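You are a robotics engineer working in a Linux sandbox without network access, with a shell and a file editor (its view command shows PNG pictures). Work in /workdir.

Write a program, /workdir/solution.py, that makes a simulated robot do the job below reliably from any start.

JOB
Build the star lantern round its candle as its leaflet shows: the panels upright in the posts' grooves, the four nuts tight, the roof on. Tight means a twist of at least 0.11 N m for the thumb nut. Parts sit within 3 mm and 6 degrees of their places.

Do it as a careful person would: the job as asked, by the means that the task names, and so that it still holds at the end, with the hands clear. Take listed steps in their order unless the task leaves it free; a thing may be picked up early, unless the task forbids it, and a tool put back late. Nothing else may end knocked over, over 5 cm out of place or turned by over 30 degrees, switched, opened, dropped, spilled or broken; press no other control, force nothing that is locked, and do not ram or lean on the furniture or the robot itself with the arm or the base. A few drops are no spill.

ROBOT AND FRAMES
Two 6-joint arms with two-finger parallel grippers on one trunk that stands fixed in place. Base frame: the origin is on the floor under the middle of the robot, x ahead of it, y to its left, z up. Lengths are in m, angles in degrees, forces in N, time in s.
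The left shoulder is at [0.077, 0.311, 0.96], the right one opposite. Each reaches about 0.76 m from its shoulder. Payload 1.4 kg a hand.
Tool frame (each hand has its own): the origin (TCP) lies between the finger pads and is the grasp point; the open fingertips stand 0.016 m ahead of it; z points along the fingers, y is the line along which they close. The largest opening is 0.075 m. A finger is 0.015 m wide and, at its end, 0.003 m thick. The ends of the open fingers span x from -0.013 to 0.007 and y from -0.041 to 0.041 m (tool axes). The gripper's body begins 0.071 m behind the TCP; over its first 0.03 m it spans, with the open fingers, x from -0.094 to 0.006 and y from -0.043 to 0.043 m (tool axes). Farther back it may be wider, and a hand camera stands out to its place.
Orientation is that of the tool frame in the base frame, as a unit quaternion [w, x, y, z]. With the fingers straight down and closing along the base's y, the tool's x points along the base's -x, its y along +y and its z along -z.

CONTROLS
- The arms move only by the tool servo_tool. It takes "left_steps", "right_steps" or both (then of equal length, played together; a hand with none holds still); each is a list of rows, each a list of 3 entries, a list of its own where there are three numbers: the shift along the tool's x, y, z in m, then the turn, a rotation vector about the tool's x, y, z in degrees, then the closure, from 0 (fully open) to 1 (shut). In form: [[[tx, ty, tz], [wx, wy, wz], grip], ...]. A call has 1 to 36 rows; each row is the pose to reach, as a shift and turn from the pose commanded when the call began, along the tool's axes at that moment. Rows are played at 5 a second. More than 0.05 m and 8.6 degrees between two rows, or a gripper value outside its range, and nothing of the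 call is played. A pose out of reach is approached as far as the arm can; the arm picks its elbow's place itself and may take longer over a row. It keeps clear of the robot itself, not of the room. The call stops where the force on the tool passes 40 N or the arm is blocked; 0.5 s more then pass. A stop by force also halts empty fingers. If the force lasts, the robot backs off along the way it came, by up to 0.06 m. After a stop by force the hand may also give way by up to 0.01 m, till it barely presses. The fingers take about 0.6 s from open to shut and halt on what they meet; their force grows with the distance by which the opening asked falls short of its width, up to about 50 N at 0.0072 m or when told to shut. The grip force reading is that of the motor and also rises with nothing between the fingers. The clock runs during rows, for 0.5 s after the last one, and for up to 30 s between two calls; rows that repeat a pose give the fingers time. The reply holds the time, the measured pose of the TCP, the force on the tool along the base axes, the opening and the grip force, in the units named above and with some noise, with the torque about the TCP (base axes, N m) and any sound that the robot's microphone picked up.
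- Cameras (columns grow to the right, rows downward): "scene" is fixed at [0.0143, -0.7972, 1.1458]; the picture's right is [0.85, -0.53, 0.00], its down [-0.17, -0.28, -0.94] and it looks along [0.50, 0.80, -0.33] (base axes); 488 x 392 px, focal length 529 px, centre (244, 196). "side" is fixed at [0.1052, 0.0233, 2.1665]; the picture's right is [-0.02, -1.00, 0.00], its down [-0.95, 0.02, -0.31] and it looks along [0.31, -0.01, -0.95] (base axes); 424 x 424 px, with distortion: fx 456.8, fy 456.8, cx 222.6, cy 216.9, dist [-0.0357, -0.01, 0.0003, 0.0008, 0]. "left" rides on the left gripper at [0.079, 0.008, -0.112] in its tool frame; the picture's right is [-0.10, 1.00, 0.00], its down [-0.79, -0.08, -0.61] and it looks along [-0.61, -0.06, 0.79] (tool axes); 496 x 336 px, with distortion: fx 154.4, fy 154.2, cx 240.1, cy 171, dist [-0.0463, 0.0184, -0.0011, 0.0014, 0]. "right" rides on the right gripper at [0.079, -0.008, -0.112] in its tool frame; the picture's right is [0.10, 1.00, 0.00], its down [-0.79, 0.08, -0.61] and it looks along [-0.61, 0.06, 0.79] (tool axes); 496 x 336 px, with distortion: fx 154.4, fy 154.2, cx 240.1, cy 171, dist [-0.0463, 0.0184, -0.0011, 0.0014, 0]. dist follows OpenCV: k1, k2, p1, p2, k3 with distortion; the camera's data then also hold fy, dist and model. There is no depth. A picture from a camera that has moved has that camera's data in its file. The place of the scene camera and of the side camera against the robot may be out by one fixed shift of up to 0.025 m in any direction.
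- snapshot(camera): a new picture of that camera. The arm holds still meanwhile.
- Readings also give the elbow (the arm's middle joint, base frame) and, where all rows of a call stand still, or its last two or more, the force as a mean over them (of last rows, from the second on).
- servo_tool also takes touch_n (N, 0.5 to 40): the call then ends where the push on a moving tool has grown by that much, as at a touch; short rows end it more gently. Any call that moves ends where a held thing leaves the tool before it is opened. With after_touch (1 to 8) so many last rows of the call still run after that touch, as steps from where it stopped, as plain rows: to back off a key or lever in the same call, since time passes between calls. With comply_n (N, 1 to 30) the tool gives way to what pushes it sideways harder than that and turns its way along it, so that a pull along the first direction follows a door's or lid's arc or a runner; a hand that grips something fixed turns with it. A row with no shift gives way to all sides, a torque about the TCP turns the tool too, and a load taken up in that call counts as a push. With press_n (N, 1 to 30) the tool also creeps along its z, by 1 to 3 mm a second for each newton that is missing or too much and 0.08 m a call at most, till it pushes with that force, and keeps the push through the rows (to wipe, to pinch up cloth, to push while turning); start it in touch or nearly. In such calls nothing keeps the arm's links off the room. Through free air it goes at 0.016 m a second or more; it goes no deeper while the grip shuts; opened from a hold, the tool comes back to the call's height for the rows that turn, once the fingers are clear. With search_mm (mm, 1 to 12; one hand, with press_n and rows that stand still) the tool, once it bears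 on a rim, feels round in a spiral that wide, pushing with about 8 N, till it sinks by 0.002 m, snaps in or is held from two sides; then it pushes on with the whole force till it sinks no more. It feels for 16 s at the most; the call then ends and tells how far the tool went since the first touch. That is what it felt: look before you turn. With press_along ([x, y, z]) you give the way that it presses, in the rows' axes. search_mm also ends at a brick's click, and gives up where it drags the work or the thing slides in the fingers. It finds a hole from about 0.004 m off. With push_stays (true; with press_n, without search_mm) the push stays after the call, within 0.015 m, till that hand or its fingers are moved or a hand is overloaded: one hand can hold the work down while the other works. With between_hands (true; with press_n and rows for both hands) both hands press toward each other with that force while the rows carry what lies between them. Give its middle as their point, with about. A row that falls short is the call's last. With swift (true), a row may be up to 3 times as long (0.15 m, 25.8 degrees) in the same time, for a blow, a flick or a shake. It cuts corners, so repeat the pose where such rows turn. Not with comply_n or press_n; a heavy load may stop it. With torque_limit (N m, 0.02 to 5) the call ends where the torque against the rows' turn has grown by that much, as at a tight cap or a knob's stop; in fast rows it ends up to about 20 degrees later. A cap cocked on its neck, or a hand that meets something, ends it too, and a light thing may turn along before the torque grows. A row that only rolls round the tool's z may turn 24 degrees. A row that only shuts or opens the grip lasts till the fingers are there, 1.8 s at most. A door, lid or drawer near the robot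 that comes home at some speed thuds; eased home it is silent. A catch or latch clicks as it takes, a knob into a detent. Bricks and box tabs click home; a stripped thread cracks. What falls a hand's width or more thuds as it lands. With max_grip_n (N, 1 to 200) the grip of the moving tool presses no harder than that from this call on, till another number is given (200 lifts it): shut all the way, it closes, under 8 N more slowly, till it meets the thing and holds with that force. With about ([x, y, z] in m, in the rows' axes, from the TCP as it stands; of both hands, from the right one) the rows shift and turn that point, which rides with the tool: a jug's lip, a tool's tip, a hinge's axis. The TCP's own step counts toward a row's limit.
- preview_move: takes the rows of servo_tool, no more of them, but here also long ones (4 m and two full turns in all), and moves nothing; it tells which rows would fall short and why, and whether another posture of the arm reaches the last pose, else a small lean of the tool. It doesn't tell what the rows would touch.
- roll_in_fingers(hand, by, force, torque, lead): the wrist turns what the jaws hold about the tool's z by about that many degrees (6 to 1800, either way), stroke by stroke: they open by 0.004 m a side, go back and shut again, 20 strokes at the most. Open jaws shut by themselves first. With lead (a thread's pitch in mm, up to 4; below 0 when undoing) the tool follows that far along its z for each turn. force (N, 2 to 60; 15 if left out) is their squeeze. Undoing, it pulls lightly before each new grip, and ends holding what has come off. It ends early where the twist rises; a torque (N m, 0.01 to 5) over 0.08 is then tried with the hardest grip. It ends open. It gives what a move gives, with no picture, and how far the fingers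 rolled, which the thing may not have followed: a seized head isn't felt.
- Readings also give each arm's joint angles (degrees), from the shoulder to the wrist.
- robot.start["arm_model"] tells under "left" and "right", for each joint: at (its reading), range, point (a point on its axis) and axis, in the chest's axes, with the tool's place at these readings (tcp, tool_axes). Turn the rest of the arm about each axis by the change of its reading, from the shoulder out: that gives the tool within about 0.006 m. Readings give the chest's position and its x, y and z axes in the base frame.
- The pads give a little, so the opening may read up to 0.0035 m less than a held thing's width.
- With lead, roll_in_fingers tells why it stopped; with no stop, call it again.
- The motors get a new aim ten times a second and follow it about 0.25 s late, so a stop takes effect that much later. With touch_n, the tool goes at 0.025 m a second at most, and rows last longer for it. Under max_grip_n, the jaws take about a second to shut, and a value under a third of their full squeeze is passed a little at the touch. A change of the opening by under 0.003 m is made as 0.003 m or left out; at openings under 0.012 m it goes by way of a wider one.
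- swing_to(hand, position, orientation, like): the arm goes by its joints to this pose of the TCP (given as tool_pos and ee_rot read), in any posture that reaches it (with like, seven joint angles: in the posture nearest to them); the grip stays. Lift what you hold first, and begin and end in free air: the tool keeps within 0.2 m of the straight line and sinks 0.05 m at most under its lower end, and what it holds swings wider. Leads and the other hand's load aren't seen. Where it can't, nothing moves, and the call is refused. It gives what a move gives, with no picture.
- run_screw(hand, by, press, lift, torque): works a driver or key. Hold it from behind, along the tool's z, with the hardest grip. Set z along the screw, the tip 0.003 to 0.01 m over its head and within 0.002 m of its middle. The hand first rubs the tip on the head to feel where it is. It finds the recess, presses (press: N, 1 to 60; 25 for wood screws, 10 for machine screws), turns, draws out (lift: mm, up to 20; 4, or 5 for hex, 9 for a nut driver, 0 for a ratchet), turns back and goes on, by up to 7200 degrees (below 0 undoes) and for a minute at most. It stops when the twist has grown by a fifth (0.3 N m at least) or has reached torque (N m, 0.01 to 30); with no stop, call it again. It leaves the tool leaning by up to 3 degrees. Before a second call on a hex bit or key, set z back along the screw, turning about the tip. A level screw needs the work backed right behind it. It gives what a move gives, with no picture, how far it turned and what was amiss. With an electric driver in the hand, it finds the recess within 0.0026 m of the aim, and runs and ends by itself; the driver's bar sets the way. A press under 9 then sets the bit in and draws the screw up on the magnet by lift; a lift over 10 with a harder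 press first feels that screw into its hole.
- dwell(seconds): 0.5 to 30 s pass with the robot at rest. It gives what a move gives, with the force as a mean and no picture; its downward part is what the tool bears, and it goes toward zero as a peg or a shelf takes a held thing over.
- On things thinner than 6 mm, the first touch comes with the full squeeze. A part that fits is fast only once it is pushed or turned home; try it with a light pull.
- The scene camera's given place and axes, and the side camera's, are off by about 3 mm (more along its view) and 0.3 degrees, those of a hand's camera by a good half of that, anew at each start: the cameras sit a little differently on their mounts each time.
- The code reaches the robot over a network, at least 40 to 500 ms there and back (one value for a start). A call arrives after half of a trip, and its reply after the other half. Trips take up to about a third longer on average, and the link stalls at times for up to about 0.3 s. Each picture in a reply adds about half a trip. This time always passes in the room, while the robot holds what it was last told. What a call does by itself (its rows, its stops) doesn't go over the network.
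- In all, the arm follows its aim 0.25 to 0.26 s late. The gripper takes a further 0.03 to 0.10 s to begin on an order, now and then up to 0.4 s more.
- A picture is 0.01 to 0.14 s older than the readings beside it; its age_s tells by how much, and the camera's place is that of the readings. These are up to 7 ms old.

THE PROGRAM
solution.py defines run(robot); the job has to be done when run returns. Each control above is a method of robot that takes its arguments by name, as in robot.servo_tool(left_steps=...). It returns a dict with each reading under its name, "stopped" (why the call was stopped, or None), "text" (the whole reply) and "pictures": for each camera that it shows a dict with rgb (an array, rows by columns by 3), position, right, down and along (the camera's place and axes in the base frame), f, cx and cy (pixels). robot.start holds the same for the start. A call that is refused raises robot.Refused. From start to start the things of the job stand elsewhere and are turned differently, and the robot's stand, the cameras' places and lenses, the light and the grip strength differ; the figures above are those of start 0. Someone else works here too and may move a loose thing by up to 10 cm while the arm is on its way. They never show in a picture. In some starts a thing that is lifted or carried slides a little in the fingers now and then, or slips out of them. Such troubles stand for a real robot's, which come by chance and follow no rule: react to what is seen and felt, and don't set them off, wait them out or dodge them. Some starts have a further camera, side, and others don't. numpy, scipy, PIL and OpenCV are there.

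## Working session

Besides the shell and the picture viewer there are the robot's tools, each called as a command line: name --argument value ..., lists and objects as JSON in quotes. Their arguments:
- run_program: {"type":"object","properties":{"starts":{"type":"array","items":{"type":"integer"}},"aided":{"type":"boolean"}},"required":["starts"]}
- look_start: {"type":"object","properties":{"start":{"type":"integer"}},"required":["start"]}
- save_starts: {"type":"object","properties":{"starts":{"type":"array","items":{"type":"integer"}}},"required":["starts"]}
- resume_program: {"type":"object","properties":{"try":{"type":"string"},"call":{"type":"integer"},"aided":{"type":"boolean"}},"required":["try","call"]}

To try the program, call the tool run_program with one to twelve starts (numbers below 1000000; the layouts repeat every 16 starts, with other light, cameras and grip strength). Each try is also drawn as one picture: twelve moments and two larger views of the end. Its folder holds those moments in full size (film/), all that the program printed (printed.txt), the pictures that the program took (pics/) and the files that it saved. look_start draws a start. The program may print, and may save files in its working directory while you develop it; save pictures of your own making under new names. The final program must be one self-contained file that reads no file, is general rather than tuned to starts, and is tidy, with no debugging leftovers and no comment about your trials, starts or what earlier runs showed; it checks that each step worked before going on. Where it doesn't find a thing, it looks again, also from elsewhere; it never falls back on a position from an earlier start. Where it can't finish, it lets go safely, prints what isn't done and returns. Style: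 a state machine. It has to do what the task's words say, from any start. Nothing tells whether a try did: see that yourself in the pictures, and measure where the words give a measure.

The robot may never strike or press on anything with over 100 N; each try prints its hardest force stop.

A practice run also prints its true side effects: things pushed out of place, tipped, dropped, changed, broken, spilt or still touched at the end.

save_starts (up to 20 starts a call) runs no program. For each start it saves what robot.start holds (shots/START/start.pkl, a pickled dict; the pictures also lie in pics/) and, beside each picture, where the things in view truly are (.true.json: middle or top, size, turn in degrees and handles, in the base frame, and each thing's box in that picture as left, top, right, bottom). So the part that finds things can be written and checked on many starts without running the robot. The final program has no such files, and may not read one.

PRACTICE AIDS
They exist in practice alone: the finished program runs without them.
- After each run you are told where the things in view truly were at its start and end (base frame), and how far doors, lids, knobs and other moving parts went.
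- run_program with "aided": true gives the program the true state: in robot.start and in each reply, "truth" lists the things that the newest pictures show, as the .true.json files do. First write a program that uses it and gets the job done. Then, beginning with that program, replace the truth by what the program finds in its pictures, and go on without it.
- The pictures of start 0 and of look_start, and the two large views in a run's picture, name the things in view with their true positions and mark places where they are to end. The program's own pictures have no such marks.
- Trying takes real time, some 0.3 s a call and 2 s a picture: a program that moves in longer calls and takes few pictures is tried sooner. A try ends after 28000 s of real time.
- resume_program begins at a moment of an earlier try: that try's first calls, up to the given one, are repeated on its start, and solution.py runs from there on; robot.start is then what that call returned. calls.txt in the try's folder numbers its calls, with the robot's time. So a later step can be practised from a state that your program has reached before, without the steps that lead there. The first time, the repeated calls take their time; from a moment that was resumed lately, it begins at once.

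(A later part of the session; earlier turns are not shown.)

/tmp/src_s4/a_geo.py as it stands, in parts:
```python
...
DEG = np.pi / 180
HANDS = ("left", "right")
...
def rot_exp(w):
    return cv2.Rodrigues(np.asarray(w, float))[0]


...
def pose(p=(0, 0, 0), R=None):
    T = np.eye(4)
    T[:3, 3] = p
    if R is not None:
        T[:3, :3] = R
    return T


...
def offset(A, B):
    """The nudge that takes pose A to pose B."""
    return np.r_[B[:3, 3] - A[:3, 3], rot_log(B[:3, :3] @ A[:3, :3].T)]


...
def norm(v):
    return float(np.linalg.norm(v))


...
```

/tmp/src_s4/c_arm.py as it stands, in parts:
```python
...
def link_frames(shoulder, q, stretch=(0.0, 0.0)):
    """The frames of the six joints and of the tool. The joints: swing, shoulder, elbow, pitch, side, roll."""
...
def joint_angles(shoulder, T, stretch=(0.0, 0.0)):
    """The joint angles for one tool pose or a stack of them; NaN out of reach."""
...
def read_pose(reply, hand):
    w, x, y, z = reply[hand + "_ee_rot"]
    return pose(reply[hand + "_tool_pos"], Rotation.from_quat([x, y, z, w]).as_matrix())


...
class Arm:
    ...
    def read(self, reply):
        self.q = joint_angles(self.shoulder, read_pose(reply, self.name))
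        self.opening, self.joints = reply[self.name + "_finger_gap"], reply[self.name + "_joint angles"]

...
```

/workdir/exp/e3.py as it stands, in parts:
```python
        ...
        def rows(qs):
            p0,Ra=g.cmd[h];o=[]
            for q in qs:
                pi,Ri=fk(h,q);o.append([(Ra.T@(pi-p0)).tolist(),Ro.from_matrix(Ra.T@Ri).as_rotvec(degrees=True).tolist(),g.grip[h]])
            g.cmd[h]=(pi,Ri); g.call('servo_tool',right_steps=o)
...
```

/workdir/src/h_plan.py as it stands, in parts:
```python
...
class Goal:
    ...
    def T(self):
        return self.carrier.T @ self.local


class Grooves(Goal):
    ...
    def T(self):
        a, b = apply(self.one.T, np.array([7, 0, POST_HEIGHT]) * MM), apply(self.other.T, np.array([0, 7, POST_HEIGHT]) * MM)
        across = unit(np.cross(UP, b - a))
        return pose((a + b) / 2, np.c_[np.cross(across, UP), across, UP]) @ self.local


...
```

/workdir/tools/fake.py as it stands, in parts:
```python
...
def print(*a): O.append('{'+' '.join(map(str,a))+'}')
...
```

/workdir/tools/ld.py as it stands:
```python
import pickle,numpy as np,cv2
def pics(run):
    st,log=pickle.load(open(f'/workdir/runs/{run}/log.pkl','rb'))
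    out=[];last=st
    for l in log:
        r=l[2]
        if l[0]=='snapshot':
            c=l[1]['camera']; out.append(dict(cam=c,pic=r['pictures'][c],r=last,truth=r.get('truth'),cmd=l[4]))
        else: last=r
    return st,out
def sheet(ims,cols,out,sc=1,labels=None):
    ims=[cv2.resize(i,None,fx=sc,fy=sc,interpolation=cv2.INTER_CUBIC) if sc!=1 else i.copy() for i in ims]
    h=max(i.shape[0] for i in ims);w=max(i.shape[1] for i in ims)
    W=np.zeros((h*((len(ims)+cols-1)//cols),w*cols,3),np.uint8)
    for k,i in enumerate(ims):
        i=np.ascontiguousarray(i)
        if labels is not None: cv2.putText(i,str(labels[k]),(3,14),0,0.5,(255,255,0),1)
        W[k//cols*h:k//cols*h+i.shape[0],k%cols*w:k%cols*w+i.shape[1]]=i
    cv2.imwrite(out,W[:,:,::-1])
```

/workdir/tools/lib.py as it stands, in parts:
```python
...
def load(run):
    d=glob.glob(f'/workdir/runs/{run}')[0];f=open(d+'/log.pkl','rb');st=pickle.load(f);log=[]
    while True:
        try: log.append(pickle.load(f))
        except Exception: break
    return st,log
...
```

```bash
cd /workdir; cat tools/seg.sh; cat exp/tap.py; cat tools/lib.py; cat tools/sh.py | head -50; for r in runs/014_*; do echo $r $(grep -c setback $r/out.txt) $(tail -1 $r/out.txt); done
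```

```text
#!/bin/sh
# seg.sh run from to : compact log segment
awk -v a=$2 -v b=$3 '{ if (match($0,/#[0-9]+/)) n=substr($0,RSTART+1,RLENGTH-1)+0; if (n>=a && n<=b) print }' /workdir/runs/$1/out.txt | sed -E 's/ r=[0-9]+ cpu=[0-9]+//; s/-0\.0\b/0/g; s/\b0\.0\b/0/g; s/ z\[[^]]*\]//; s/\.0 tilt/ t/; s/T:[a-z]+/T/; s/^ +//; s/look#/L/; s/move#/M/; s/ gap[0-9.]+//' | cut -c1-${4:-170}


import pickle as _pickle, builtins as _b, time as _time
class Tap:
    def __init__(s,robot):
        s._r=robot; s.start=robot.start; s.Refused=robot.Refused; s._f=open('log.pkl','wb'); s.n=0
        _pickle.dump(dict(robot.start),s._f); s.last=dict(robot.start); s.truth=robot.start.get('truth')
    def __getattr__(s,name):
        def f(**k):
            r=getattr(s._r,name)(**k); s.n+=1; s.last.update(r)
            _pickle.dump((name,k,dict(r)),s._f); s._f.flush(); return r
        return f
_out=open('out.txt','w')
def print(*a): _b.print(*a,file=_out,flush=True)
np.set_printoptions(precision=3,suppress=True,linewidth=170)
import glob,pickle,sys,time,json,os
for _f in sorted(glob.glob('/workdir/src/[a-y]_*.py')): exec(compile(open(_f).read(),_f,'exec'))
exec(open('/workdir/exp/pk.py').read())
sys.path.insert(0,'/workdir/tools')
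from ld import sheet
np.set_printoptions(precision=3,suppress=True,linewidth=170)
def load(run):
    d=glob.glob(f'/workdir/runs/{run}')[0];f=open(d+'/log.pkl','rb');st=pickle.load(f);log=[]
    while True:
        try: log.append(pickle.load(f))
        except Exception: break
    return st,log
def shots(log): return [(k['camera'],r['pictures'][k['camera']]) for n,k,r in log if n=='snapshot']
KIND={'lantern base':'base','candle cup':'cup','battery candle':'candle','grooved post':'post','star panel':'panel','top frame':'frame','lantern roof':'roof','thumb nut':'nut'}
def truth_poses(tr):
    out=[]
    for t in tr:
        k=KIND[t['name']];R=rot_z(t['yaw']*DEG);c=np.array(t['centre'])
        out.append((k,pose(c-[0,0,t['size'][2]/2],R),t['tilt']))
    return out
def truth_mat(tr):
    fr=[t for t in tr if t['name']=='top frame'][0];y=(fr['yaw']+90)*DEG
    return pose(np.r_[fr['centre'][:2],MAT_Z]-rot_z(y)@[.07,-.29,0],rot_z(y))
def draw(w,v,sc=2,things=None):
    im=cv2.resize(v.rgb,None,fx=sc,fy=sc,interpolation=cv2.INTER_CUBIC)
    for t in things or [t for t in w.things if t.known]:
        o=Outline(v,t.shape,t.T,v.screens+w.screens(t),1.5)
        if len(o):
            for uv,d,s in zip(o.uv,o.shift,o.strength):
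                cv2.circle(im,tuple(np.round(((uv+.5)*sc-.5)*16).astype(int)),12,(0,255,255) if abs(d)<.7 and s>.1 else (255,0,255),-1,cv2.LINE_AA,4)
    return im
# sh.py run cols half scale calls... : pictures with overlays, cropped round the current thing (half=0: whole); n or n:x,y ; suffix r = raw
exec(open('/workdir/tools/lib.py').read())
def stream(f):
    f=open(f,'rb')
    while True:
        try: yield pickle.load(f)
        except Exception: return
def looks(run,want=None):
    d=f'/workdir/runs/{run}';n0=int(open(d+'/first.txt').read()) if os.path.exists(d+'/first.txt') else 0
    P={e[0]:e for e in stream(d+'/poses.pkl')}
    for n,e in enumerate(stream(d+'/log.pkl')):
        if n and e[0]=='snapshot' and (want is None or n+n0 in want):
            v=View(e[2]['pictures'][e[1]['camera']]);p=P.get(n+n0)
            if not p: yield n+n0,v,[],None,None;continue
            _,name,v.T,things,arms,state,cur,known=p;k=HANDS.index(name);v.name=name
            v.screens=[(gripper_shape(round(o/MM)),F[6],1.5*MM) for F,o in arms]+[(CAMERA,arms[1-k][0][6],3*MM)]
            yield n+n0,v,things,(sum(known[:cur]) if cur is not None and known[cur] else None),state
def others(things,i): return [(SHAPES[k],T,.2*MM) for j,(k,T) in enumerate(things) if j and j!=i]+[(STANDS,things[0][1],0)]
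if __name__=='__main__':
    run,cols,half,sc=sys.argv[1],int(sys.argv[2]),int(sys.argv[3]),float(sys.argv[4]);ims=[]
    A=[(int(a.split(':')[0].rstrip('r')),a) for a in sys.argv[5:]];L={e[0]:e for e in looks(run,{n for n,_ in A})}
    for n,a in A:
        _,v,things,cur,state=L[n];im=cv2.resize(v.rgb,None,fx=sc,fy=sc,interpolation=cv2.INTER_CUBIC if sc>1 else cv2.INTER_AREA)
        for i,(k,T) in enumerate(things if 'r' not in a else []):
            o=Outline(v,SHAPES[k],T,v.screens+others(things,i),1.5)
            if len(o):
                for uv,d,s in zip(o.uv,o.shift,o.strength):
                    cv2.circle(im,tuple(np.round(((uv+.5)*sc-.5)*16).astype(int)),9 if sc>1.5 else 4,(0,255,255) if abs(d)<.7 and s>.1 else (255,0,255),-1,cv2.LINE_AA,4)
        if half:
            c=np.array(list(map(int,a.split(':')[1].split(',')))) if ':' in a else v.project(apply(things[cur][1],SHAPES[things[cur][0]].centre*[1,1,.5]))[0] if cur is not None else v.size/2
            h=int(half*sc);x,y=np.clip((c*sc).astype(int),h,np.array(im.shape[1::-1])-h);im=im[y-h:y+h,x-h:x+h]
        ims.append(im)
    sheet(ims,cols,'/workdir/o.png',labels=[a for _,a in A])
runs/014_start32 1 end 485 None
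runs/014_start34 10 end 306 None
runs/014_start35 10 end 560 None
runs/014_start37 0 end 559 None
runs/014_start38 3 end 679 None
runs/014_start39 1 end 608 None
runs/014_start40 3 end 486 None
runs/014_start41 17 end 555 None
runs/014_start43 13 end 727 None
runs/014_start44 12 end 737 None
runs/014_start45 10 end 515 None
runs/014_start47 13 end 912 None
```

```bash
cd /workdir; tools/seg.sh 014_start41 130 260 170 | head -150
```

```text
M130 [0.6] [-0.1 -1.5 39.0] aim[-0.3 -0.9 2.4] F[0 -0 0]
M131 [0.6] [-0.5 -0.3 9.3] aim[0 0.2 2.3] F[-4 2 -0]
M132 [] [-1.0 -1.1 9.1] aim[-0.3 -0.8 -3.1] F[-0 -1 -2]
M133 [1.2] [-0.3 -0.7 1.0] aim[-0.1 -0.4 0.7] F[-2 -1 -1]
L135 lr goal[0 1.1 1.4 1.1 0.1 0.6] in[1.1 0 1.6 -0.1 1.9 0.2] m[0.33 0.80] T[370 159 808] yaw-91 t1
#135 t=333 release post
L140 lr goal[-0.2 0.5 -0.6 0.5 0 -0.1] m[0.44 0.78] T[370 158 805] yaw-92 t0
#140 t=338 check post
#140 t=338 choose post
#140 t=338 inspect post
L143 l m[0.32 0.82] T[589 153 791] yaw-91 t0
L145 l m[0.27 0.38] T[589 153 791] yaw-91 t0
#145 t=353 plan post
#145 t=353 take post left seat=2 at[584 167 793] tilt0 yaw-90 tool 24/24 slant0 open32 stop0
L148 l grasp[-1.1 2.5 -48.2 0.4 0.2 0.8] m[0.47 0.74] T[589 153 791] yaw-91 t0
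L150 l grasp[1.0 0.8 1.3 0 0.1 -0.3] m[0.42 0.77] T[589 153 791] yaw-91 t0
L154 l goal[135.0 0.9 -2.5 -0.9 -0.8 91.8] in[-1.9 -0.2 0.8 0 -1.6 0] m[0.43 0.74] T[589 153 803] yaw-90 t0
#154 t=375 carry post
#155 t=383 align post
L158 lr goal[0.7 3.2 110.6 0.6 -0.5 0.2] in[-1.7 0 0 -0.1 -1.1 0] m[0.31 0.82] T[455 158 917] yaw179 t1
L161 lr goal[0.4 2.0 105.7 0 -0.1 0.1] in[-1.6 0 -0.2 0 -1.1 0.1] m[0.30 0.82] T[455 157 911] yaw179 t1
L164 lr goal[0.3 1.6 105.5 0 0.1 0.2] in[-1.6 0 -0.3 0 -1.1 0.1] m[0.29 0.82] T[455 156 911] yaw179 t1
L167 lr goal[-0.5 2.5 104.5 0 0.2 0.3] in[-1.5 0 -0.3 0 -1.2 0.1] m[0.27 0.82] T[454 157 910] yaw179 t1
L170 lr goal[0.1 1.2 104.2 0 0.3 0.2] in[-1.5 0 -0.4 0 -1.2 0.1] m[0.28 0.81] T[455 156 910] yaw179 t1
L173 lr goal[1.0 2.2 105.3 0 0 0.2] in[-1.5 0 -0.4 0 -1.2 0.1] m[0.27 0.81] T[456 157 911] yaw179 t1
L176 lr goal[0.4 1.1 106.7 -0.1 0.1 0.2] in[-1.5 0 -0.4 0 -1.2 0.1] m[0.26 0.82] T[455 156 912] yaw179 t1
#176 t=414 insert post
M177 [1.0] [0.1 0 100.8] aim[-0.2 0.3 3.1] F[-4 0 0]
M178 [] [0.1 -0.2 105.4] aim[-0.2 0.1 1.5] F[-2 1 -1]
M179 [1.5] [3.0 -0.3 101.4] aim[1.4 0.2 5.3] F[0 -0 2]
L181 lr goal[3.8 0.8 102.0 -0.4 -1.2 0.5] in[-1.5 -0.1 -0.4 0 -1.2 0.1] m[0.31 0.79] T[457 156 908] yaw179 t1
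M182 [] [0.8 0.4 106.2] aim[0 0.8 1.2] F[-6 1 -3]
M183 [2.2] [2.9 -0.8 101.8] aim[1.8 -0.3 5.8] F[-2 0 0]
L185 lr goal[3.3 0.3 102.0 -0.4 -0.8 0.4] in[-1.5 -0.1 -0.4 0 -1.2 0.1] m[0.30 0.80] T[457 155 908] yaw179 t1
setback in insert: the post does not go in
#185 t=436 recover post
L187 l goal[4.5 1.5 108.6 -0.1 -0.9 0.1] in[-1.4 0 -0.4 0 -0.9 0.1] m[0.43 0.79] T[458 156 914] yaw179 t1
#187 t=438 carry post
#189 t=445 align post
L192 lr goal[1.3 1.0 109.2 0.1 -0.3 0.1] in[-1.8 0 0.2 0 -0.8 0.2] m[0.36 0.81] T[455 156 915] yaw179 t0
L195 lr goal[0.4 0.5 107.6 0 -0.1 0.1] in[-1.9 0 0.4 0 -0.7 0.1] m[0.38 0.81] T[454 156 914] yaw179 t0
#195 t=454 insert post
M196 [1.0] [0.5 0.1 100.6] aim[0 0.4 2.0] F[1 -0 2]
M197 [] [-0.5 0.3 103.1] aim[-0.7 0.4 -0.5] F[-2 0 -1]
M198 [1.5] [-0.3 -1.0 95.0] aim[-0.7 -0.5 -1.0] F[-0 -0 -1]
M199 [0.6] [-0.1 0 66.2] aim[-0.3 0.3 -0.1] F[-2 0 -2]
M200 [0.6] [0.2 -0.1 36.5] aim[-0.1 0.3 -0.2] F[-6 2 -1]
M201 [0.6] [0.6 -0.2 10.1] aim[0 0.2 3.1] F[0 1 1]
M202 [] [-0.5 -0.1 11.3] aim[-0.6 0.2 -1.9] F[-0 1 -1]
M203 [1.2] [0.1 -0.2 1.2] aim[0 0.2 0] F[-2 0 0]
L205 lr goal[0.7 0.6 1.3 0.4 -0.1 0.3] in[-1.5 0 0.4 0 -0.1 0.1] m[0.34 0.82] T[454 156 807] yaw179 t0
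#205 t=483 release post
L210 lr goal[0.5 0.6 -0.5 0.6 -0.2 0.8] m[0.41 0.84] T[454 156 805] yaw179 t0
#210 t=488 check post
#210 t=488 choose post
#210 t=488 inspect post
L213 l m[0.25 0.31] T[588 93 791] yaw179 t0
L215 l m[0.39 0.82] T[588 93 791] yaw179 t0
#215 t=506 plan post
#215 t=506 take post left seat=1 at[586 99 793] tilt0 yaw179 tool 30/30 slant0 open32 stop0
L218 l grasp[3.3 1.2 -42.0 -0.2 0.7 -0.6] m[0.41 0.73] T[588 93 791] yaw179 t0
L220 l grasp[0 0.6 1.1 0.1 -0.1 0.4] m[0.41 0.72] T[588 93 791] yaw179 t0
L224 l goal[137.8 23.4 -1.4 -0.9 -0.8 90.0] in[-1.4 -0.3 0.1 0.1 -1.0 0] m[0.43 0.72] T[588 93 805] yaw178 t0
#224 t=524 carry post
#225 t=532 align post
L228 lr goal[0.2 2.1 111.9 0.3 -0.1 0.5] in[-1.6 -0.1 0 0 -0.8 -0.2] m[0.29 0.49] T[451 73 918] yaw88 t1
L231 lr goal[0.5 2.1 104.0 0.1 0.3 0.4] in[-1.7 -0.1 0.1 -0.1 -0.9 -0.3] m[0.29 0.48] T[452 74 909] yaw88 t1
L234 lr goal[0.9 2.2 106.0 -0.1 0.1 0.4] in[-1.7 -0.1 0.2 -0.1 -1.0 -0.4] m[0.28 0.47] T[452 74 912] yaw88 t1
L237 lr goal[1.2 1.1 106.8 -0.1 0 0.4] in[-1.7 -0.1 0.1 -0.1 -1.0 -0.5] m[0.41 0.80] T[452 73 913] yaw88 t0
L240 lr goal[0.6 2.6 103.1 0 0.1 0.4] in[-1.8 -0.1 0.1 -0.1 -1.1 -0.5] m[0.43 0.81] T[452 74 909] yaw88 t1
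L243 lr goal[0.9 2.7 103.5 0 0 0.3] in[-1.8 -0.1 0.1 -0.1 -1.2 -0.6] m[0.44 0.80] T[452 74 909] yaw88 t1
L246 lr goal[0.8 1.3 107.2 -0.1 0 0.3] in[-1.8 -0.1 0.2 -0.2 -1.2 -0.6] m[0.31 0.49] T[452 73 913] yaw88 t1
#246 t=563 insert post
M247 [1.0] [1.3 0 101.3] aim[0.6 0.4 3.1] F[-5 2 0]
M248 [] [0.3 1.6 105.6] aim[-0.2 1.6 1.3] F[-3 1 -1]
M249 [1.5] [1.1 0.2 101.4] aim[0.5 0.5 5.4] F[-3 2 -0]
L251 lr goal[2.2 1.7 101.8 -0.3 -0.4 0.9] in[-1.8 -0.1 0.2 -0.2 -1.2 -0.6] m[0.28 0.49] T[453 74 908] yaw88 t1
M252 [] [0.5 1.2 105.5] aim[0.4 1.2 0.7] F[-3 2 -2]
M253 [2.2] [1.9 -1.1 101.5] aim[0.8 -0.6 5.4] F[-8 3 -1]
L255 lr goal[3.2 0.2 101.9 -0.6 -0.9 0.7] in[-1.8 0 0.2 -0.2 -1.2 -0.6] m[0.28 0.48] T[453 72 908] yaw88 t1
setback in insert: the post does not go in
#255 t=585 recover post
L257 l goal[3.1 1.2 109.0 -0.1 -0.9 0.5] in[-1.9 0 0.6 -0.3 -0.9 -0.6] m[0.19 0.15] T[454 73 915] yaw88 t1
#257 t=588 carry post
#258 t=590 align post
```

```bash
cd /workdir; export OMP_NUM_THREADS=1 OPENBLAS_NUM_THREADS=1; mkdir -p /tmp/an; cat > tools/jr.py <<'EOF'
# joint residuals of all servo calls of some runs -> /tmp/an/jr.pkl
exec(open('/workdir/tools/lib.py').read())
def stream(f):
    f=open(f,'rb')
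    while True:
        try: yield pickle.load(f)
        except Exception: return
out={}
for d in sorted(glob.glob('/workdir/runs/'+sys.argv[1])):
    S=stream(d+'/log.pkl');st=next(S);sh={h:pose((0.06,0.3*s,0.96)) for h,s in zip(HANDS,(1,-1))}
    aim={h:read_pose(st,h) for h in HANDS};L=[];last=dict(st)
    for n,(name,k,r) in enumerate(S,1):
        if name=='swing_to':
            h=k['hand'];w,x,y,z=k['orientation'];aim[h]=pose(k['position'],Rotation.from_quat([x,y,z,w]).as_matrix())
        elif name=='servo_tool':
            h='left' if 'left_steps' in k else 'right';rows=k[h+'_steps']
            A=[aim[h]@pose(p,rot_exp(np.array(w)*DEG)) for p,w,g in rows];Q=joint_angles(sh[h],np.array([aim[h]]+A))
            aim[h]=A[-1]
            bad=bool(r['stopped'] or any('reach' in key for key in r))
            if bad: aim[h]=read_pose(r,h)
            L.append(dict(n=n,h=h,Q=Q,q0=joint_angles(sh[h],read_pose(last,h)),q=joint_angles(sh[h],read_pose(r,h)),bad=bad,gap=r[h+'_finger_gap'],g=rows[-1][2],t=r['t'],dt=r['t']-last['t'],F=r[h+'_contact_force'],M=r[h+'_moment'],J=r[h+'_joint angles'],keys=[key for key in r if 'reach' in key],text=r['text'] if bad else ''))
        elif name=='roll_in_fingers': aim[k['hand']]=read_pose(r,k['hand'])
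        last.update({a:b for a,b in r.items() if a!='pictures'})
    out[d.split('/')[-1]]=L
pickle.dump(out,open('/tmp/an/jr.pkl','wb'))
EOF
time python tools/jr.py '014_*'
cat > /tmp/an/a1.py <<'EOF'
import pickle,numpy as np
np.set_printoptions(precision=2,suppress=True,linewidth=170)
D=pickle.load(open('/tmp/an/jr.pkl','rb'));DEG=np.pi/180
for e in D['014_start41']:
    if 155<=e['n']<=205 or 225<=e['n']<=255:
        Q=e['Q'];amp=np.abs(np.diff(Q,2,axis=0)).max(0)/4/DEG if len(Q)>2 else 0
        print(e['n'],e['h'][0],len(Q)-1,f"dt{e['dt']:.1f}",'res',(Q[-1]-e['q'])/DEG,'dcmd',(Q[-1]-Q[0])/DEG,'amp',np.round(amp,1))
print(e['q']/DEG)
EOF
python /tmp/an/a1.py
```

```text
155 l 31 dt7.5 res [ 0.06  0.48 -0.92  0.45  0.25  0.18] dcmd [ -0.29 -26.44  18.87  24.59  28.54  89.16] amp [0.  0.3 0.  0.1 0.1 0.2]
156 r 18 dt4.4 res [ 0.05  0.34  0.13 -0.72 -0.33  0.1 ] dcmd [ 26.29  63.35 -44.69 -29.7   -9.47  26.92] amp [0.1 0.3 0.2 0.1 0.  0.1]
159 l 15 dt4.7 res [-0.03  0.03 -0.18  0.03  0.12  0.09] dcmd [ 0.2  -0.13  1.4  -1.11  0.54 -0.03] amp [0.6 0.8 1.  0.8 0.4 0.6]
162 l 15 dt4.5 res [ 0.01 -0.24  0.17 -0.24  0.08  0.08] dcmd [-0.03  0.01 -0.05 -0.02  0.01 -0.14] amp [0.7 0.8 0.8 0.7 0.4 0.6]
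165 l 15 dt4.6 res [-0.27  0.03 -0.53  0.18 -0.02  0.02] dcmd [-0.03 -0.07  0.1  -0.1  -0.05 -0.07] amp [0.7 0.8 0.8 0.7 0.4 0.6]
168 l 15 dt4.4 res [-0.07 -0.4  -0.02 -0.11  0.06  0.03] dcmd [-0.02  0.03 -0.15  0.07 -0.04 -0.01] amp [0.7 0.8 0.8 0.7 0.4 0.6]
171 l 15 dt4.6 res [-0.09 -0.2  -0.21  0.11  0.11  0.04] dcmd [-0.02 -0.07  0.02 -0.05 -0.03 -0.06] amp [0.7 0.8 0.8 0.7 0.4 0.6]
174 l 15 dt4.6 res [-0.13 -0.26  0.19 -0.37 -0.09 -0.09] dcmd [-0.   -0.   -0.03  0.02  0.02  0.02] amp [0.7 0.8 0.8 0.7 0.4 0.6]
177 l 26 dt6.6 res [-0.08  0.19  0.06 -0.26 -0.05  0.19] dcmd [-0.01 -0.08  2.03 -2.01 -0.01 -0.03] amp [0.2 0.5 0.5 0.4 0.2 0.5]
178 l 3 dt1.3 res [-0.05  0.18 -0.28  0.1  -0.05  0.23] dcmd [ 0.01  0.02 -1.43  1.42  0.    0.01] amp [0.  0.  0.2 0.2 0.  0. ]
179 l 26 dt5.9 res [-0.08  0.87 -0.53  0.66  0.07  0.22] dcmd [-0.01 -0.02  1.82 -1.79  0.01  0.01] amp [0.3 0.5 0.6 0.5 0.2 0.6]
182 l 3 dt2.1 res [-0.12  0.58 -0.99  0.74 -0.01  0.07] dcmd [-0.    0.05 -2.09  2.08 -0.05  0.01] amp [0.  0.  0.3 0.3 0.  0. ]
183 l 26 dt5.9 res [-0.05  0.35  0.4  -0.12  0.01  0.22] dcmd [-0.01 -0.03  2.1  -2.07  0.02  0.01] amp [0.3 0.6 0.7 0.6 0.2 0.7]
186 l 4 dt2.3 res [-0.02 -0.44  0.03 -0.02  0.07 -0.23] dcmd [ 0.24 -0.5  -2.31  1.84  0.08 -0.21] amp [0.3 0.5 0.6 0.5 0.2 0.4]
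188 r 18 dt4.8 res [-0.41 -0.21  0.23  0.19 -0.11 -0.33] dcmd [-26.29 -63.35  44.69  29.7    9.47 -26.92] amp [0.1 0.3 0.2 0.1 0.  0.1]
189 l 3 dt1.3 res [-0.12  0.13 -0.65  0.49  0.16 -0.07] dcmd [-0.17  0.43 -0.73  1.13  0.19  0.07] amp [0.  0.1 0.1 0.1 0.  0. ]
190 r 18 dt4.4 res [ 0.14  0.31  0.07 -0.77 -0.34 -0.04] dcmd [ 26.23  63.65 -45.34 -29.27  -9.72  26.56] amp [0.1 0.3 0.2 0.1 0.  0.1]
193 l 15 dt4.9 res [-0.06 -0.09  0.22 -0.36  0.09  0.06] dcmd [ 0.19 -0.09  1.   -0.79  0.19  0.23] amp [0.7 0.8 0.8 0.7 0.4 0.6]
196 l 26 dt6.9 res [-0.07  0.32 -0.17  0.02  0.03  0.26] dcmd [ 0.03 -0.03  1.92 -1.87  0.02  0.08] amp [0.2 0.5 0.5 0.4 0.2 0.5]
197 l 3 dt1.3 res [-0.04  0.22 -0.58  0.26  0.05  0.24] dcmd [ 0.    0.02 -1.18  1.17  0.    0.  ] amp [0.  0.  0.1 0.1 0.  0. ]
198 l 26 dt5.9 res [ 0.01  0.48 -1.14  0.94 -0.09  0.53] dcmd [-0.01 -0.02  1.76 -1.75  0.01 -0.01] amp [0.3 0.5 0.6 0.5 0.2 0.6]
199 l 9 dt2.5 res [-0.09  0.14 -0.37  0.11 -0.09 -0.05] dcmd [-0.03  0.47  6.08 -6.56 -0.   -0.03] amp [0.3 0.5 0.5 0.5 0.2 0.4]
200 l 9 dt2.5 res [-0.12  0.14 -0.42  0.23 -0.15 -0.15] dcmd [-0.03  1.21  4.98 -6.21  0.02 -0.03] amp [0.3 0.5 0.5 0.5 0.2 0.4]
201 l 9 dt2.5 res [-0.09  0.46 -0.17 -0.22 -0.1  -0.26] dcmd [-0.03  1.88  4.03 -5.93  0.01 -0.03] amp [0.3 0.5 0.5 0.5 0.2 0.4]
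202 l 3 dt1.3 res [-0.04  0.01 -0.62  0.45 -0.05 -0.18] dcmd [ 0.01 -0.44 -0.76  1.21  0.01  0.  ] amp [0.  0.1 0.1 0.2 0.  0. ]
203 l 26 dt5.8 res [-0.1   0.09 -0.32  0.26 -0.1   0.38] dcmd [-0.01  0.88  1.45 -2.35  0.   -0.01] amp [0.3 0.5 0.5 0.5 0.2 0.5]
225 l 31 dt7.4 res [-0.05  0.39 -0.25 -0.19  0.2   0.  ] dcmd [ -1.67 -21.75  10.76  27.02  37.65  82.81] amp [0.  0.3 0.  0.1 0.1 0.2]
226 r 14 dt3.7 res [-0.05  0.25 -0.15 -0.17 -0.49  0.13] dcmd [ 18.29  47.25 -16.31 -41.34 -10.99  24.53] amp [0.1 0.4 0.1 0.3 0.1 0.2]
229 l 15 dt4.7 res [-0.13 -0.22  0.11 -0.17  0.05 -0.03] dcmd [ 0.13 -0.15  1.47 -1.07  0.15  0.42] amp [0.6 0.8 1.  0.8 0.4 0.6]
232 l 15 dt4.7 res [-0.16 -0.03  0.04 -0.15 -0.01  0.11] dcmd [-0.06 -0.07 -0.17  0.11 -0.07  0.14] amp [0.7 0.8 0.8 0.7 0.4 0.6]
235 l 15 dt4.5 res [-0.13 -0.15  0.4  -0.36 -0.07  0.11] dcmd [-0.03  0.07 -0.14  0.1  -0.05  0.11] amp [0.7 0.8 0.8 0.7 0.4 0.6]
238 l 15 dt4.7 res [-0.16 -0.12 -0.46  0.29  0.06  0.01] dcmd [-0.03  0.01  0.03  0.01 -0.06  0.05] amp [0.7 0.8 0.8 0.7 0.4 0.6]
241 l 15 dt4.6 res [-0.23 -0.08 -0.56  0.35  0.07 -0.13] dcmd [-0.04  0.03 -0.2   0.16 -0.07  0.06] amp [0.7 0.8 0.8 0.7 0.4 0.6]
244 l 15 dt4.5 res [-0.2   0.14 -0.13 -0.01 -0.01  0.19] dcmd [-0.04  0.03 -0.15  0.12 -0.03  0.02] amp [0.7 0.8 0.8 0.7 0.4 0.6]
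247 l 26 dt6.9 res [-0.06  0.49 -0.31  0.32  0.07  0.24] dcmd [-0.01 -0.05  1.89 -1.79 -0.01  0.06] amp [0.2 0.5 0.6 0.5 0.2 0.5]
248 l 3 dt1.3 res [-0.13  0.58 -0.82  0.45  0.15  0.02] dcmd [ 0.01  0.05 -1.5   1.45  0.01  0.  ] amp [0.  0.  0.2 0.2 0.  0. ]
249 l 26 dt5.9 res [-0.07  0.54  0.12 -0.08  0.15  0.65] dcmd [-0.01 -0.05  1.99 -1.94  0.01 -0.03] amp [0.3 0.6 0.7 0.6 0.2 0.6]
252 l 3 dt2.2 res [-0.13  0.18 -0.3   0.2   0.12  0.37] dcmd [-0.    0.1  -2.12  2.08 -0.04  0.08] amp [0.  0.  0.3 0.3 0.  0. ]
253 l 26 dt5.9 res [ 0.03  0.82 -0.38  0.53  0.09  0.46] dcmd [-0.01 -0.06  2.11 -2.06  0.02 -0.03] amp [0.3 0.6 0.8 0.7 0.3 0.8]
[ 67.83  31.8   82.84  17.32  25.39 -78.87]
real	0m4.744s
user	0m3.466s
sys	0m1.012s
```

```bash
cd /workdir; cat > /tmp/an/a2.py <<'EOF'
import pickle,numpy as np
np.set_printoptions(precision=2,suppress=True,linewidth=170)
D=pickle.load(open('/tmp/an/jr.pkl','rb'));DEG=np.pi/180
for run,L in D.items():
  for h in ('left','right'):
    R=[];U=[];T=[];F=[]
    for e in L:
        if e['h']!=h or e['bad']: continue
        Q=e['Q'];d=(Q[-1]-Q[0])/DEG;res=(Q[-1]-e['q'])/DEG
        if len(Q)<3: continue
        amp=np.abs(np.diff(Q,2,axis=0)).max(0)/4/DEG
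        if len(Q)==16 and amp[0]>.55 and np.abs(d).max()<3: R.append(res)
        if np.abs(Q[-1]-Q[-2]).max()<1e-7 and len(Q)>8: T.append(np.where(np.abs(d)>8,res*np.sign(d),np.nan))
    if len(R)>3: print(run[-2:],h[0],len(R),'mean',np.mean(R,0),'sd',np.std(R,0),'| trail',np.nanmedian(T,0))
EOF
python /tmp/an/a2.py
```

```text
32 l 15 mean [ 0.03 -0.05 -0.08  0.03 -0.04 -0.02] sd [0.08 0.12 0.21 0.15 0.06 0.09] | trail [0.22 0.35 0.08 0.12 0.21 0.17]
32 r 4 mean [ 0.04 -0.38  0.19 -0.49  0.08 -0.04] sd [0.08 0.14 0.47 0.29 0.11 0.08] | trail [0.21 0.26 0.23 0.26 0.16 0.2 ]
35 l 26 mean [ 0.06 -0.02  0.06 -0.21  0.07  0.04] sd [0.08 0.15 0.31 0.22 0.09 0.12] | trail [0.1  0.3  0.26 0.19 0.17 0.19]
37 l 9 mean [ 0.07  0.   -0.07  0.03  0.08  0.04] sd [0.09 0.09 0.25 0.15 0.07 0.12] | trail [0.13 0.22 0.   0.14 0.27 0.24]
38 l 26 mean [-0.06 -0.02 -0.01 -0.11 -0.04 -0.08] sd [0.08 0.15 0.24 0.17 0.11 0.14] | trail [0.12 0.33 0.   0.15 0.19 0.16]
39 l 17 mean [ 0.08  0.05 -0.13 -0.04  0.    0.02] sd [0.07 0.11 0.14 0.14 0.1  0.1 ] | trail [0.16 0.35 0.22 0.19 0.22 0.25]
39 r 8 mean [-0.05 -0.32 -0.06 -0.12 -0.29 -0.04] sd [0.05 0.08 0.2  0.17 0.09 0.18] | trail [0.14 0.32 0.21 0.25 0.21 0.23]
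40 l 17 mean [ 0.12 -0.21  0.06  0.05 -0.13  0.01] sd [0.06 0.11 0.14 0.12 0.11 0.1 ] | trail [0.17 0.31 0.25 0.31 0.21 0.17]
40 r 11 mean [-0.   -0.11 -0.1  -0.   -0.06 -0.07] sd [0.08 0.19 0.27 0.17 0.09 0.13] | trail [0.12 0.31 0.19 0.27 0.25 0.19]
41 l 51 mean [-0.11 -0.05 -0.19  0.01  0.03 -0.02] sd [0.08 0.14 0.32 0.23 0.08 0.12] | trail [0.12 0.33 0.16 0.23 0.16 0.15]
43 l 16 mean [ 0.04 -0.11 -0.16  0.04  0.09  0.05] sd [0.09 0.09 0.09 0.1  0.09 0.09] | trail [0.19 0.35 0.26 0.15 0.25 0.27]
44 r 14 mean [ 0.03 -0.09 -0.18  0.07  0.06  0.06] sd [0.06 0.11 0.26 0.23 0.11 0.1 ] | trail [0.13 0.32 0.26 0.23 0.25 0.26]
45 l 8 mean [ 0.02 -0.17 -0.06  0.01  0.07 -0.03] sd [0.09 0.07 0.13 0.11 0.1  0.13] | trail [0.16 0.29 0.28 0.2  0.26 0.25]
45 r 7 mean [-0.01 -0.23  0.29 -0.33  0.15 -0.01] sd [0.06 0.1  0.24 0.2  0.15 0.11] | trail [0.17 0.4  0.22 0.21 0.18 0.14]
47 l 5 mean [-0.01  0.04 -0.14  0.01  0.03  0.  ] sd [0.04 0.08 0.13 0.19 0.1  0.08] | trail [0.16 0.4  0.24 0.22 0.34 0.16]
47 r 50 mean [ 0.36 -0.67  0.76 -0.71  0.12 -0.12] sd [0.12 0.16 0.38 0.24 0.1  0.11] | trail [0.19 0.33 0.2  0.29 0.21 0.32]
```

```bash
cd /workdir; for r in runs/014_*; do echo "== ${r##*start}: $(awk '{ if (match($0,/#[0-9]+/)) n=substr($0,RSTART+1,RLENGTH-1)+0; if (/setback/) {sub(/setback in /,""); if ($0==p) c++; else {if (p) printf "%s%s; ", q, (c>1?" x" c:""); q="#" n " " $0; p=$0; c=1}} } END {printf "%s x%d", q, c}' $r/out.txt | sed 's/ the / /g; s/does not/no/g')"; done
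```

```text
== 32: #432 inspect: roof is not where it was x1
== 34: #290 align: cup no come to rest over its seat; #292 carry: there is no free way x9
== 35: #474 insert: panel no go in x3; #548 carry: out of reach x7
== 37:  x0
== 38: #148 take: stopped in row 2 (left hand): held thing left tool; commanded pose is now measured one; #238 insert: post no go in; #540 take: panel is not in fingers x1
== 39: #158 insert: post no go in x1
== 40: #131 plan: no way to move base x2; #445 insert: post no go in x1
== 41: #185 insert: post no go in x2; #279 align: post no come to rest over its seat; #312 insert: post no go in; #359 align: post no come to rest over its seat; #392 insert: post no go in; #439 take: panel is not where it was; #485 insert: panel no go in x2; #525 align: right arm fell short x7; #548 let_go: left arm fell short x1
== 43: #354 take: nut is not in fingers; #369 plan: no way to move nut; #374 inspect: nut is not where it was; #396 take: nut is not in fingers; #500 insert: roof no go in x3; #556 inspect: roof is not where it was; #595 insert: roof no go in x5
== 44: #92 thread: there is no room to start nut x3; #290 inspect: base is not where it was; #347 search: a base is nowhere to be seen x8
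== 45: #456 insert: roof no go in x3; #503 carry: there is no free way x7
== 47: #74 take: base no come up x2; #273 take: nut is not where it was x2; #647 insert: roof no go in; #672 align: roof no come to rest over its seat; #708 insert: roof no go in; #754 align: roof no come to rest over its seat x6
```

```bash
cd /workdir; cat > /tmp/an/a3.py <<'EOF'
import pickle,sys,numpy as np
np.set_printoptions(precision=2,suppress=True,linewidth=170)
D=pickle.load(open('/tmp/an/jr.pkl','rb'));DEG=np.pi/180
for e in D[sys.argv[1]]:
    if int(sys.argv[2])<=e['n']<=int(sys.argv[3]) and e['h'][0] in sys.argv[4]:
        Q=e['Q']
        print(e['n'],e['h'][0],len(Q)-1,'res',(Q[-1]-e['q'])/DEG,'q',np.round(e['q']/DEG),'F',np.round(e['F']),e['keys'] or '',e['text'][:0], 'BAD' if e['bad'] else '')
EOF
python /tmp/an/a3.py 014_start47 560 660 r; tools/seg.sh 014_start47 612 672 150
```

```text
601 r 13 res [ 0.02  0.38  0.2  -0.3  -0.17 -0.55] q [-12.  31. 106.  31.  -4.  -5.] F [1. 1. 1.]   
603 r 11 res [ 0.33  0.1   0.12 -0.21  0.28 -0.07] q [ -6.  35. 106.  28.  -2.  45.] F [-2. -0.  1.]   
605 r 1 res [ 0.29  0.07  0.18 -0.23  0.28  0.  ] q [ -6.  35. 106.  28.  -2.  45.] F [ 0. -0. -0.]   
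606 r 12 res [ 0.21 -0.26  0.39 -0.43  0.26 -0.79] q [ -2.   7. 136.  16.  10.  22.] F [ 2. -0. -0.]   
608 r 20 res [ 0.1  -0.02  0.06 -0.14  0.15 -0.33] q [ -4.  17. 135.   6.   9.  20.] F [-0.  0. -1.]   
610 r 2 res [ 0.01 -0.06  0.1  -0.18  0.01 -0.39] q [ -4.  17. 135.   6.   9.  20.] F [-3. -0.  1.]   
611 r 5 res [-0.06 -0.41 -0.15 -0.46  0.07 -0.47] q [ -4.  15. 134.  11.   9.  21.] F [-2. -1. -2.]   
612 r 15 res [-0.   -0.17 -0.09 -0.45  0.01 -0.59] q [ -4.  15. 134.  10.   9.  21.] F [-2.  0.  0.]   
615 r 31 res [ 0.41 -0.03  0.51 -0.72 -0.03 -0.25] q [ 50.  50.  48.  58. -10. -13.] F [-1. -2. -0.]   
619 r 15 res [ 0.46 -0.71  0.59 -0.46 -0.16 -0.15] q [ 50.  50.  53.  53. -10. -13.] F [-7. -6. -2.]   
622 r 15 res [ 0.22 -0.71  0.53 -0.37 -0.1  -0.2 ] q [ 50.  49.  54.  53. -10. -13.] F [-1. -2. -1.]   
625 r 15 res [ 0.39 -0.95  0.99 -0.71  0.02 -0.19] q [ 50.  49.  54.  53. -10. -13.] F [3. 4. 0.]   
628 r 15 res [ 0.24 -0.72  0.99 -0.62  0.05 -0.28] q [ 50.  49.  54.  53. -10. -13.] F [4. 4. 0.]   
631 r 15 res [ 0.35 -0.77  0.82 -0.6   0.03 -0.2 ] q [ 50.  49.  54.  53. -10. -13.] F [ 2.  1. -1.]   
634 r 15 res [ 0.43 -0.78  0.93 -1.06  0.18 -0.17] q [ 50.  49.  54.  53. -10. -13.] F [-1.  0. -1.]   
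637 r 26 res [ 0.31 -0.44  1.05 -0.73  0.03  0.23] q [ 50.  48.  56.  51. -10. -13.] F [-2.  0. -0.]   
638 r 3 res [ 0.32 -0.46  0.04  0.03  0.21  0.06] q [ 50.  48.  56.  52. -10. -13.] F [ 0.  1. -1.]   
639 r 26 res [ 0.31 -0.31  1.58 -0.83  0.06 -0.03] q [ 50.  48.  57.  50. -10. -13.] F [-5. -3. -1.]   
642 r 4 res [ 0.35 -0.67  0.34 -0.36  0.19 -0.05] q [ 50.  49.  56.  52. -10. -13.] F [-1. -1. -2.]   
643 r 26 res [ 0.35 -0.01  0.96 -0.47  0.1   0.16] q [ 50.  48.  57.  49. -10. -13.] F [-3. -4. -0.]   
644 r 4 res [ 0.46 -0.54  0.79 -0.74  0.15  0.06] q [ 50.  48.  55.  52. -10. -13.] F [-6. -7. -4.]   
645 r 26 res [ 0.31 -0.23  1.55 -1.11  0.08  0.36] q [ 50.  48.  57.  50. -10. -13.] F [-2. -3. -0.]   
648 r 8 res [ 0.32 -0.86  1.06 -0.97  0.13 -0.09] q [ 50.  48.  51.  55. -10. -13.] F [-2. -1. -2.]   
651 r 3 res [ 0.32 -1.31  1.29 -0.99 -0.23  0.22] q [ 50.  48.  52.  55. -10. -13.] F [3. 2. 1.]   
655 r 15 res [ 0.4  -0.83  1.06 -1.02  0.09 -0.04] q [ 50.  48.  57.  51. -10. -13.] F [2. 2. 0.]   
658 r 15 res [ 0.32 -0.74  0.6  -0.49 -0.   -0.22] q [ 50.  48.  57.  50. -10. -12.] F [3. 2. 1.]   
L613 r goal[12.4 -478.1 -89.0 -0.1 0.9 -92.7] in[0.6 -0.2 -0.7 0 0 -0.1] m[0.70 0.93] T[379 -335 781] yaw3 t1
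#613 t=1518 carry roof
#615 t=1530 align roof
L618 rl goal[4.8 1.3 31.3 0.2 -0.2 -0.5] in[0.1 -0.1 0.6 0 -0.1 -0.2] m[0.68 0.93] T[383 143 902] yaw95 t1
L621 rl goal[3.7 0.1 11.0 0 0.1 -0.5] in[0.1 -0.1 0.4 -0.1 0 -0.2] m[0.50 0.94] T[382 142 881] yaw95 t0
L624 rl goal[2.6 0 10.4 0.1 0.1 -0.4] in[0.1 -0.1 0.5 -0.1 0 -0.2] m[0.47 0.94] T[381 142 881] yaw95 t0
L627 rl goal[2.3 0 10.3 0.1 0.2 -0.4] in[0.1 -0.1 0.5 -0.1 0 -0.2] m[0.48 0.94] T[380 142 881] yaw95 t0
L630 rl goal[2.3 0.5 12.9 0.2 0.1 -0.5] in[0.2 -0.1 0.5 -0.1 0 -0.2] m[0.52 0.94] T[380 142 883] yaw95 t0
L633 rl goal[1.9 -0.6 11.6 0.2 0.1 -0.4] in[0.2 -0.1 0.5 -0.1 0 -0.2] m[0.49 0.94] T[380 141 882] yaw95 t0
L636 rl goal[1.2 -1.9 11.3 0 0.4 -0.5] in[0.2 -0.1 0.5 -0.1 0 -0.2] m[0.49 0.94] T[379 140 882] yaw95 t0
#636 t=1562 insert roof
M637 [1.2] [3.8 -0.4 6.8] aim[3.2 -0.8 4.2] F[-2 0 -0]
M638 [] [2.3 -1.0 9.2] aim[2.1 -1.4 -0.8] F[0 1 -1]
M639 [1.6] [4.9 1.7 6.5] aim[4.1 0.9 8.3] F[-5 -3 -1]
L641 rl goal[4.1 2.3 7.2 0.9 -0.6 -0.3] in[0.2 -0.1 0.5 -0.1 0.1 -0.2] m[0.44 0.93] T[382 143 877] yaw95 t1
M642 [] [2.1 -1.8 8.8] aim[2.0 -2.0 -1.5] F[-1 -1 -2]
M643 [2.2] [4.8 0.9 6.6] aim[4.0 0 8.1] F[-3 -4 -0]
M644 [] [3.5 -2.1 11.6] aim[3.2 -2.4 1.8] F[-6 -7 -4]
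M645 [1.6] [4.4 0.5 6.5] aim[3.7 -0.1 8.6] F[-2 -3 -0]
L647 rl goal[4.2 1.3 7.0 0.7 -0.7 0.1] in[0.3 -0.1 0.5 -0.1 0.1 -0.2] m[0.50 0.94] T[381 143 877] yaw95 t1
setback in insert: the roof does not go in
#647 t=1591 recover roof
L649 r goal[6.1 -0.7 30.7 -0.1 -0.3 -0.4] in[1.3 -0.2 -0.6 0.1 1.0 -0.3] m[0.64 0.93] T[382 142 900] yaw95 t1
#649 t=1594 carry roof
#651 t=1599 align roof
L654 rl goal[5.1 -1.5 26.5 -0.1 -0.3 -0.3] in[0.9 -0.3 0.3 0.2 0.7 -0.3] m[0.65 0.94] T[381 140 897] yaw95 t1
L657 rl goal[2.1 -1.3 12.2 0.1 0.1 -0.4] in[0.8 -0.3 0.2 0.2 0.6 -0.3] m[0.51 0.94] T[378 141 882] yaw95 t0
L660 rl goal[2.1 -0.3 10.6 0.3 0 -0.4] in[0.8 -0.3 0.2 0.2 0.7 -0.3] m[0.46 0.95] T[378 142 881] yaw95 t1
L663 rl goal[2.3 -0.5 12.0 0.3 0.1 -0.3] in[0.8 -0.3 0.2 0.2 0.6 -0.3] m[0.49 0.94] T[378 141 882] yaw95 t1
L666 rl goal[2.8 -0.9 11.0 0.3 0 -0.4] in[0.8 -0.3 0.2 0.2 0.6 -0.3] m[0.48 0.95] T[379 141 881] yaw95 t1
L669 rl goal[2.1 -0.7 12.1 0.2 -0.1 -0.5] in[0.8 -0.3 0.2 0.2 0.6 -0.3] m[0.50 0.94] T[378 141 882] yaw95 t1
L672 rl goal[2.6 -1.4 13.3 0.1 0 -0.4] in[0.8 -0.3 0.2 0.2 0.7 -0.3] m[0.55 0.94] T[379 141 883] yaw95 t1
setback in align: the roof does not come to rest over its seat
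#672 t=1629 recover roof
```

```bash
cd /workdir; export OMP_NUM_THREADS=1 OPENBLAS_NUM_THREADS=1; cat > /tmp/an/a4.py <<'EOF'
exec(open('/workdir/tools/lib.py').read())
D=pickle.load(open('/tmp/an/jr.pkl','rb'))
run,h=sys.argv[1:3]
st,log=load(run)
sh=pose((0.06,0.3*(1 if h=='left' else -1),0.96))
ev={e['n']:e for e in D[run] if e['h']==h}
acc=[]
def flush():
    if acc: print('   ',acc[0][0],acc[-1][0],len(acc),'mean miss',np.mean([a[1] for a in acc],0).round(2),'at',np.mean([a[2] for a in acc],0).round(2));acc.clear()
for n,(name,k,r) in enumerate(log,1):
    if name=='swing_to' and k['hand']==h:
        flush();w,x,y,z=k['orientation'];A=pose(k['position'],Rotation.from_quat([x,y,z,w]).as_matrix())
        print(n,'swing',(offset(A,read_pose(r,h))*([1e3]*3+[57.3]*3)).round(2),r['stopped'],r['text'][:150].replace('\n',' | '))
    if n in ev:
        e=ev[n];Q=e['Q']
        if e['bad']: flush();print(n,'BAD',r['stopped'] and r['stopped'][:60],e['keys']);continue
        if len(Q)>=16 and np.abs(np.diff(Q,2,axis=0)).max(0)[0]/4/DEG>.3 and np.abs(Q[-1]-Q[-6]).max()<1*DEG:
            A,B=link_frames(sh,Q[-1])[-1],link_frames(sh,e['q'])[-1]
            if acc and norm(acc[-1][2]-A[:3,3])>.1: flush()
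            acc.append((n,offset(A,B)*([1e3]*3+[57.3]*3),A[:3,3]))
flush()
EOF
python /tmp/an/a4.py 014_start47 right
```

```text
    222 226 3 mean miss [-0.8  -0.54  0.34 -0.04  0.06 -0.09] at [ 0.62 -0.37  0.76]
    238 258 6 mean miss [-1.3  -2.16 -3.18 -0.54  0.53  0.05] at [0.43 0.07 0.87]
    302 302 1 mean miss [-0.17 -0.8   0.47  0.    0.15 -0.22] at [ 0.37 -0.2   0.77]
    310 310 1 mean miss [ 0.69 -0.4   0.62  0.11 -0.12 -0.02] at [ 0.38 -0.01  0.77]
    463 463 1 mean miss [ 0.66 -0.89  1.08  0.22 -0.02 -0.32] at [ 0.5  -0.2   0.77]
    472 472 1 mean miss [ 1.26  1.33  1.92  0.23  0.19 -0.19] at [ 0.38 -0.03  0.77]
    608 608 1 mean miss [-0.12  0.13 -0.06  0.27  0.03 -0.34] at [ 0.38 -0.33  0.79]
    619 695 18 mean miss [ 2.18 -1.98 -2.59 -0.38  0.52 -0.49] at [0.38 0.12 0.9 ]
    713 726 2 mean miss [-1.62  0.11 -0.13  0.12  0.41 -0.43] at [ 0.38 -0.33  0.79]
    737 802 18 mean miss [ 2.52 -2.14 -1.92 -0.36  0.49 -0.46] at [0.38 0.12 0.9 ]
    809 822 2 mean miss [-0.48  0.47 -0.02  0.04  0.16 -0.31] at [ 0.37 -0.33  0.79]
    833 898 18 mean miss [ 2.3  -2.29 -2.31 -0.36  0.55 -0.47] at [0.38 0.12 0.9 ]
    905 905 1 mean miss [-1.31  0.5  -0.46  0.23  0.38 -0.29] at [ 0.37 -0.33  0.79]
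```

```bash
cd /workdir; export OMP_NUM_THREADS=1 OPENBLAS_NUM_THREADS=1; python /tmp/an/a4.py 014_start47 left | cut -c1-150 | tail -32;  python /tmp/an/a4.py 014_start41 left | cut -c1-150 | awk '$3>3'
```

```text
    47 49 2 mean miss [ 0.07 -0.23  1.72 -0.17  0.01 -0.08] at [0.52 0.2  0.79]
    57 57 1 mean miss [ 0.17 -0.4  -0.14 -0.19 -0.09 -0.06] at [0.39 0.32 0.79]
    71 127 5 mean miss [-0.49 -0.28  1.1  -0.16 -0.13  0.02] at [ 0.46 -0.03  0.85]
    138 152 2 mean miss [-0.2  -1.97 -0.29 -0.76  0.06 -0.13] at [0.49 0.12 0.84]
    162 162 1 mean miss [-0.69 -0.03 -0.3  -0.04  0.27 -0.03] at [0.38 0.17 0.95]
    184 186 2 mean miss [-0.4  -0.58  0.64 -0.09  0.12 -0.11] at [0.52 0.09 0.83]
    198 198 1 mean miss [-0.41 -0.07  0.38 -0.13 -0.04 -0.07] at [0.47 0.08 0.96]
    324 328 3 mean miss [-0.74 -0.13  0.1  -0.11  0.03 -0.1 ] at [ 0.38 -0.01  0.77]
    336 403 10 mean miss [-0.59 -0.28 -0.51 -0.04  0.05 -0.08] at [0.39 0.18 0.88]
405 BAD stopped in row 19 (left hand): the torque grew by the amount []
408 swing [ 0.4  -0.2   0.2   0.09 -0.07  0.25] None t: 1027.9 | left_tool_pos: [0.3817, 0.192, 0.8761] | left_ee_rot: [0.003, 0.635, 0.772, -0.001] |
412 BAD stopped in row 8 (left hand): the torque grew by the amount  []
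415 swing [-0.2  -0.3  -0.1   0.04  0.16  0.16] None t: 1040.6 | left_tool_pos: [0.3866, 0.1935, 0.8752] | left_ee_rot: [0.001, -0.529, 0.848, 0.0] | 
    486 488 2 mean miss [ 0.44  0.66  1.83 -0.1  -0.06  0.07] at [ 0.38 -0.02  0.77]
    496 591 14 mean miss [-0.52  0.39 -0.36  0.05  0.05  0.03] at [0.37 0.08 0.88]
    159 193 7 mean miss [-0.42  0.99 -1.41  0.14  0.3   0.12] at [0.46 0.16 0.95]
    229 301 18 mean miss [-0.22  1.22 -1.2   0.14  0.21  0.12] at [0.46 0.07 0.95]
    342 413 18 mean miss [-0.    1.44 -1.26  0.14  0.13  0.11] at [0.46 0.07 0.95]
    467 507 7 mean miss [-0.25  0.95 -1.06  0.05  0.13  0.05] at [0.37 0.12 0.94]
549 BAD stopped in row 2 (left hand): the force on the tool changed  []
551 BAD None ['left hand out of reach, approached as far as the arm can']
552 swing [-0.1   0.5  -0.8  -0.16  0.17  0.08] None t: 1165.0 | left_tool_pos: [0.5206, 0.2637, 0.8629] | left_ee_rot: [-0.014, 0.725, 0.687, -0.035]
553 BAD None ['left hand out of reach, approached as far as the arm can']
```

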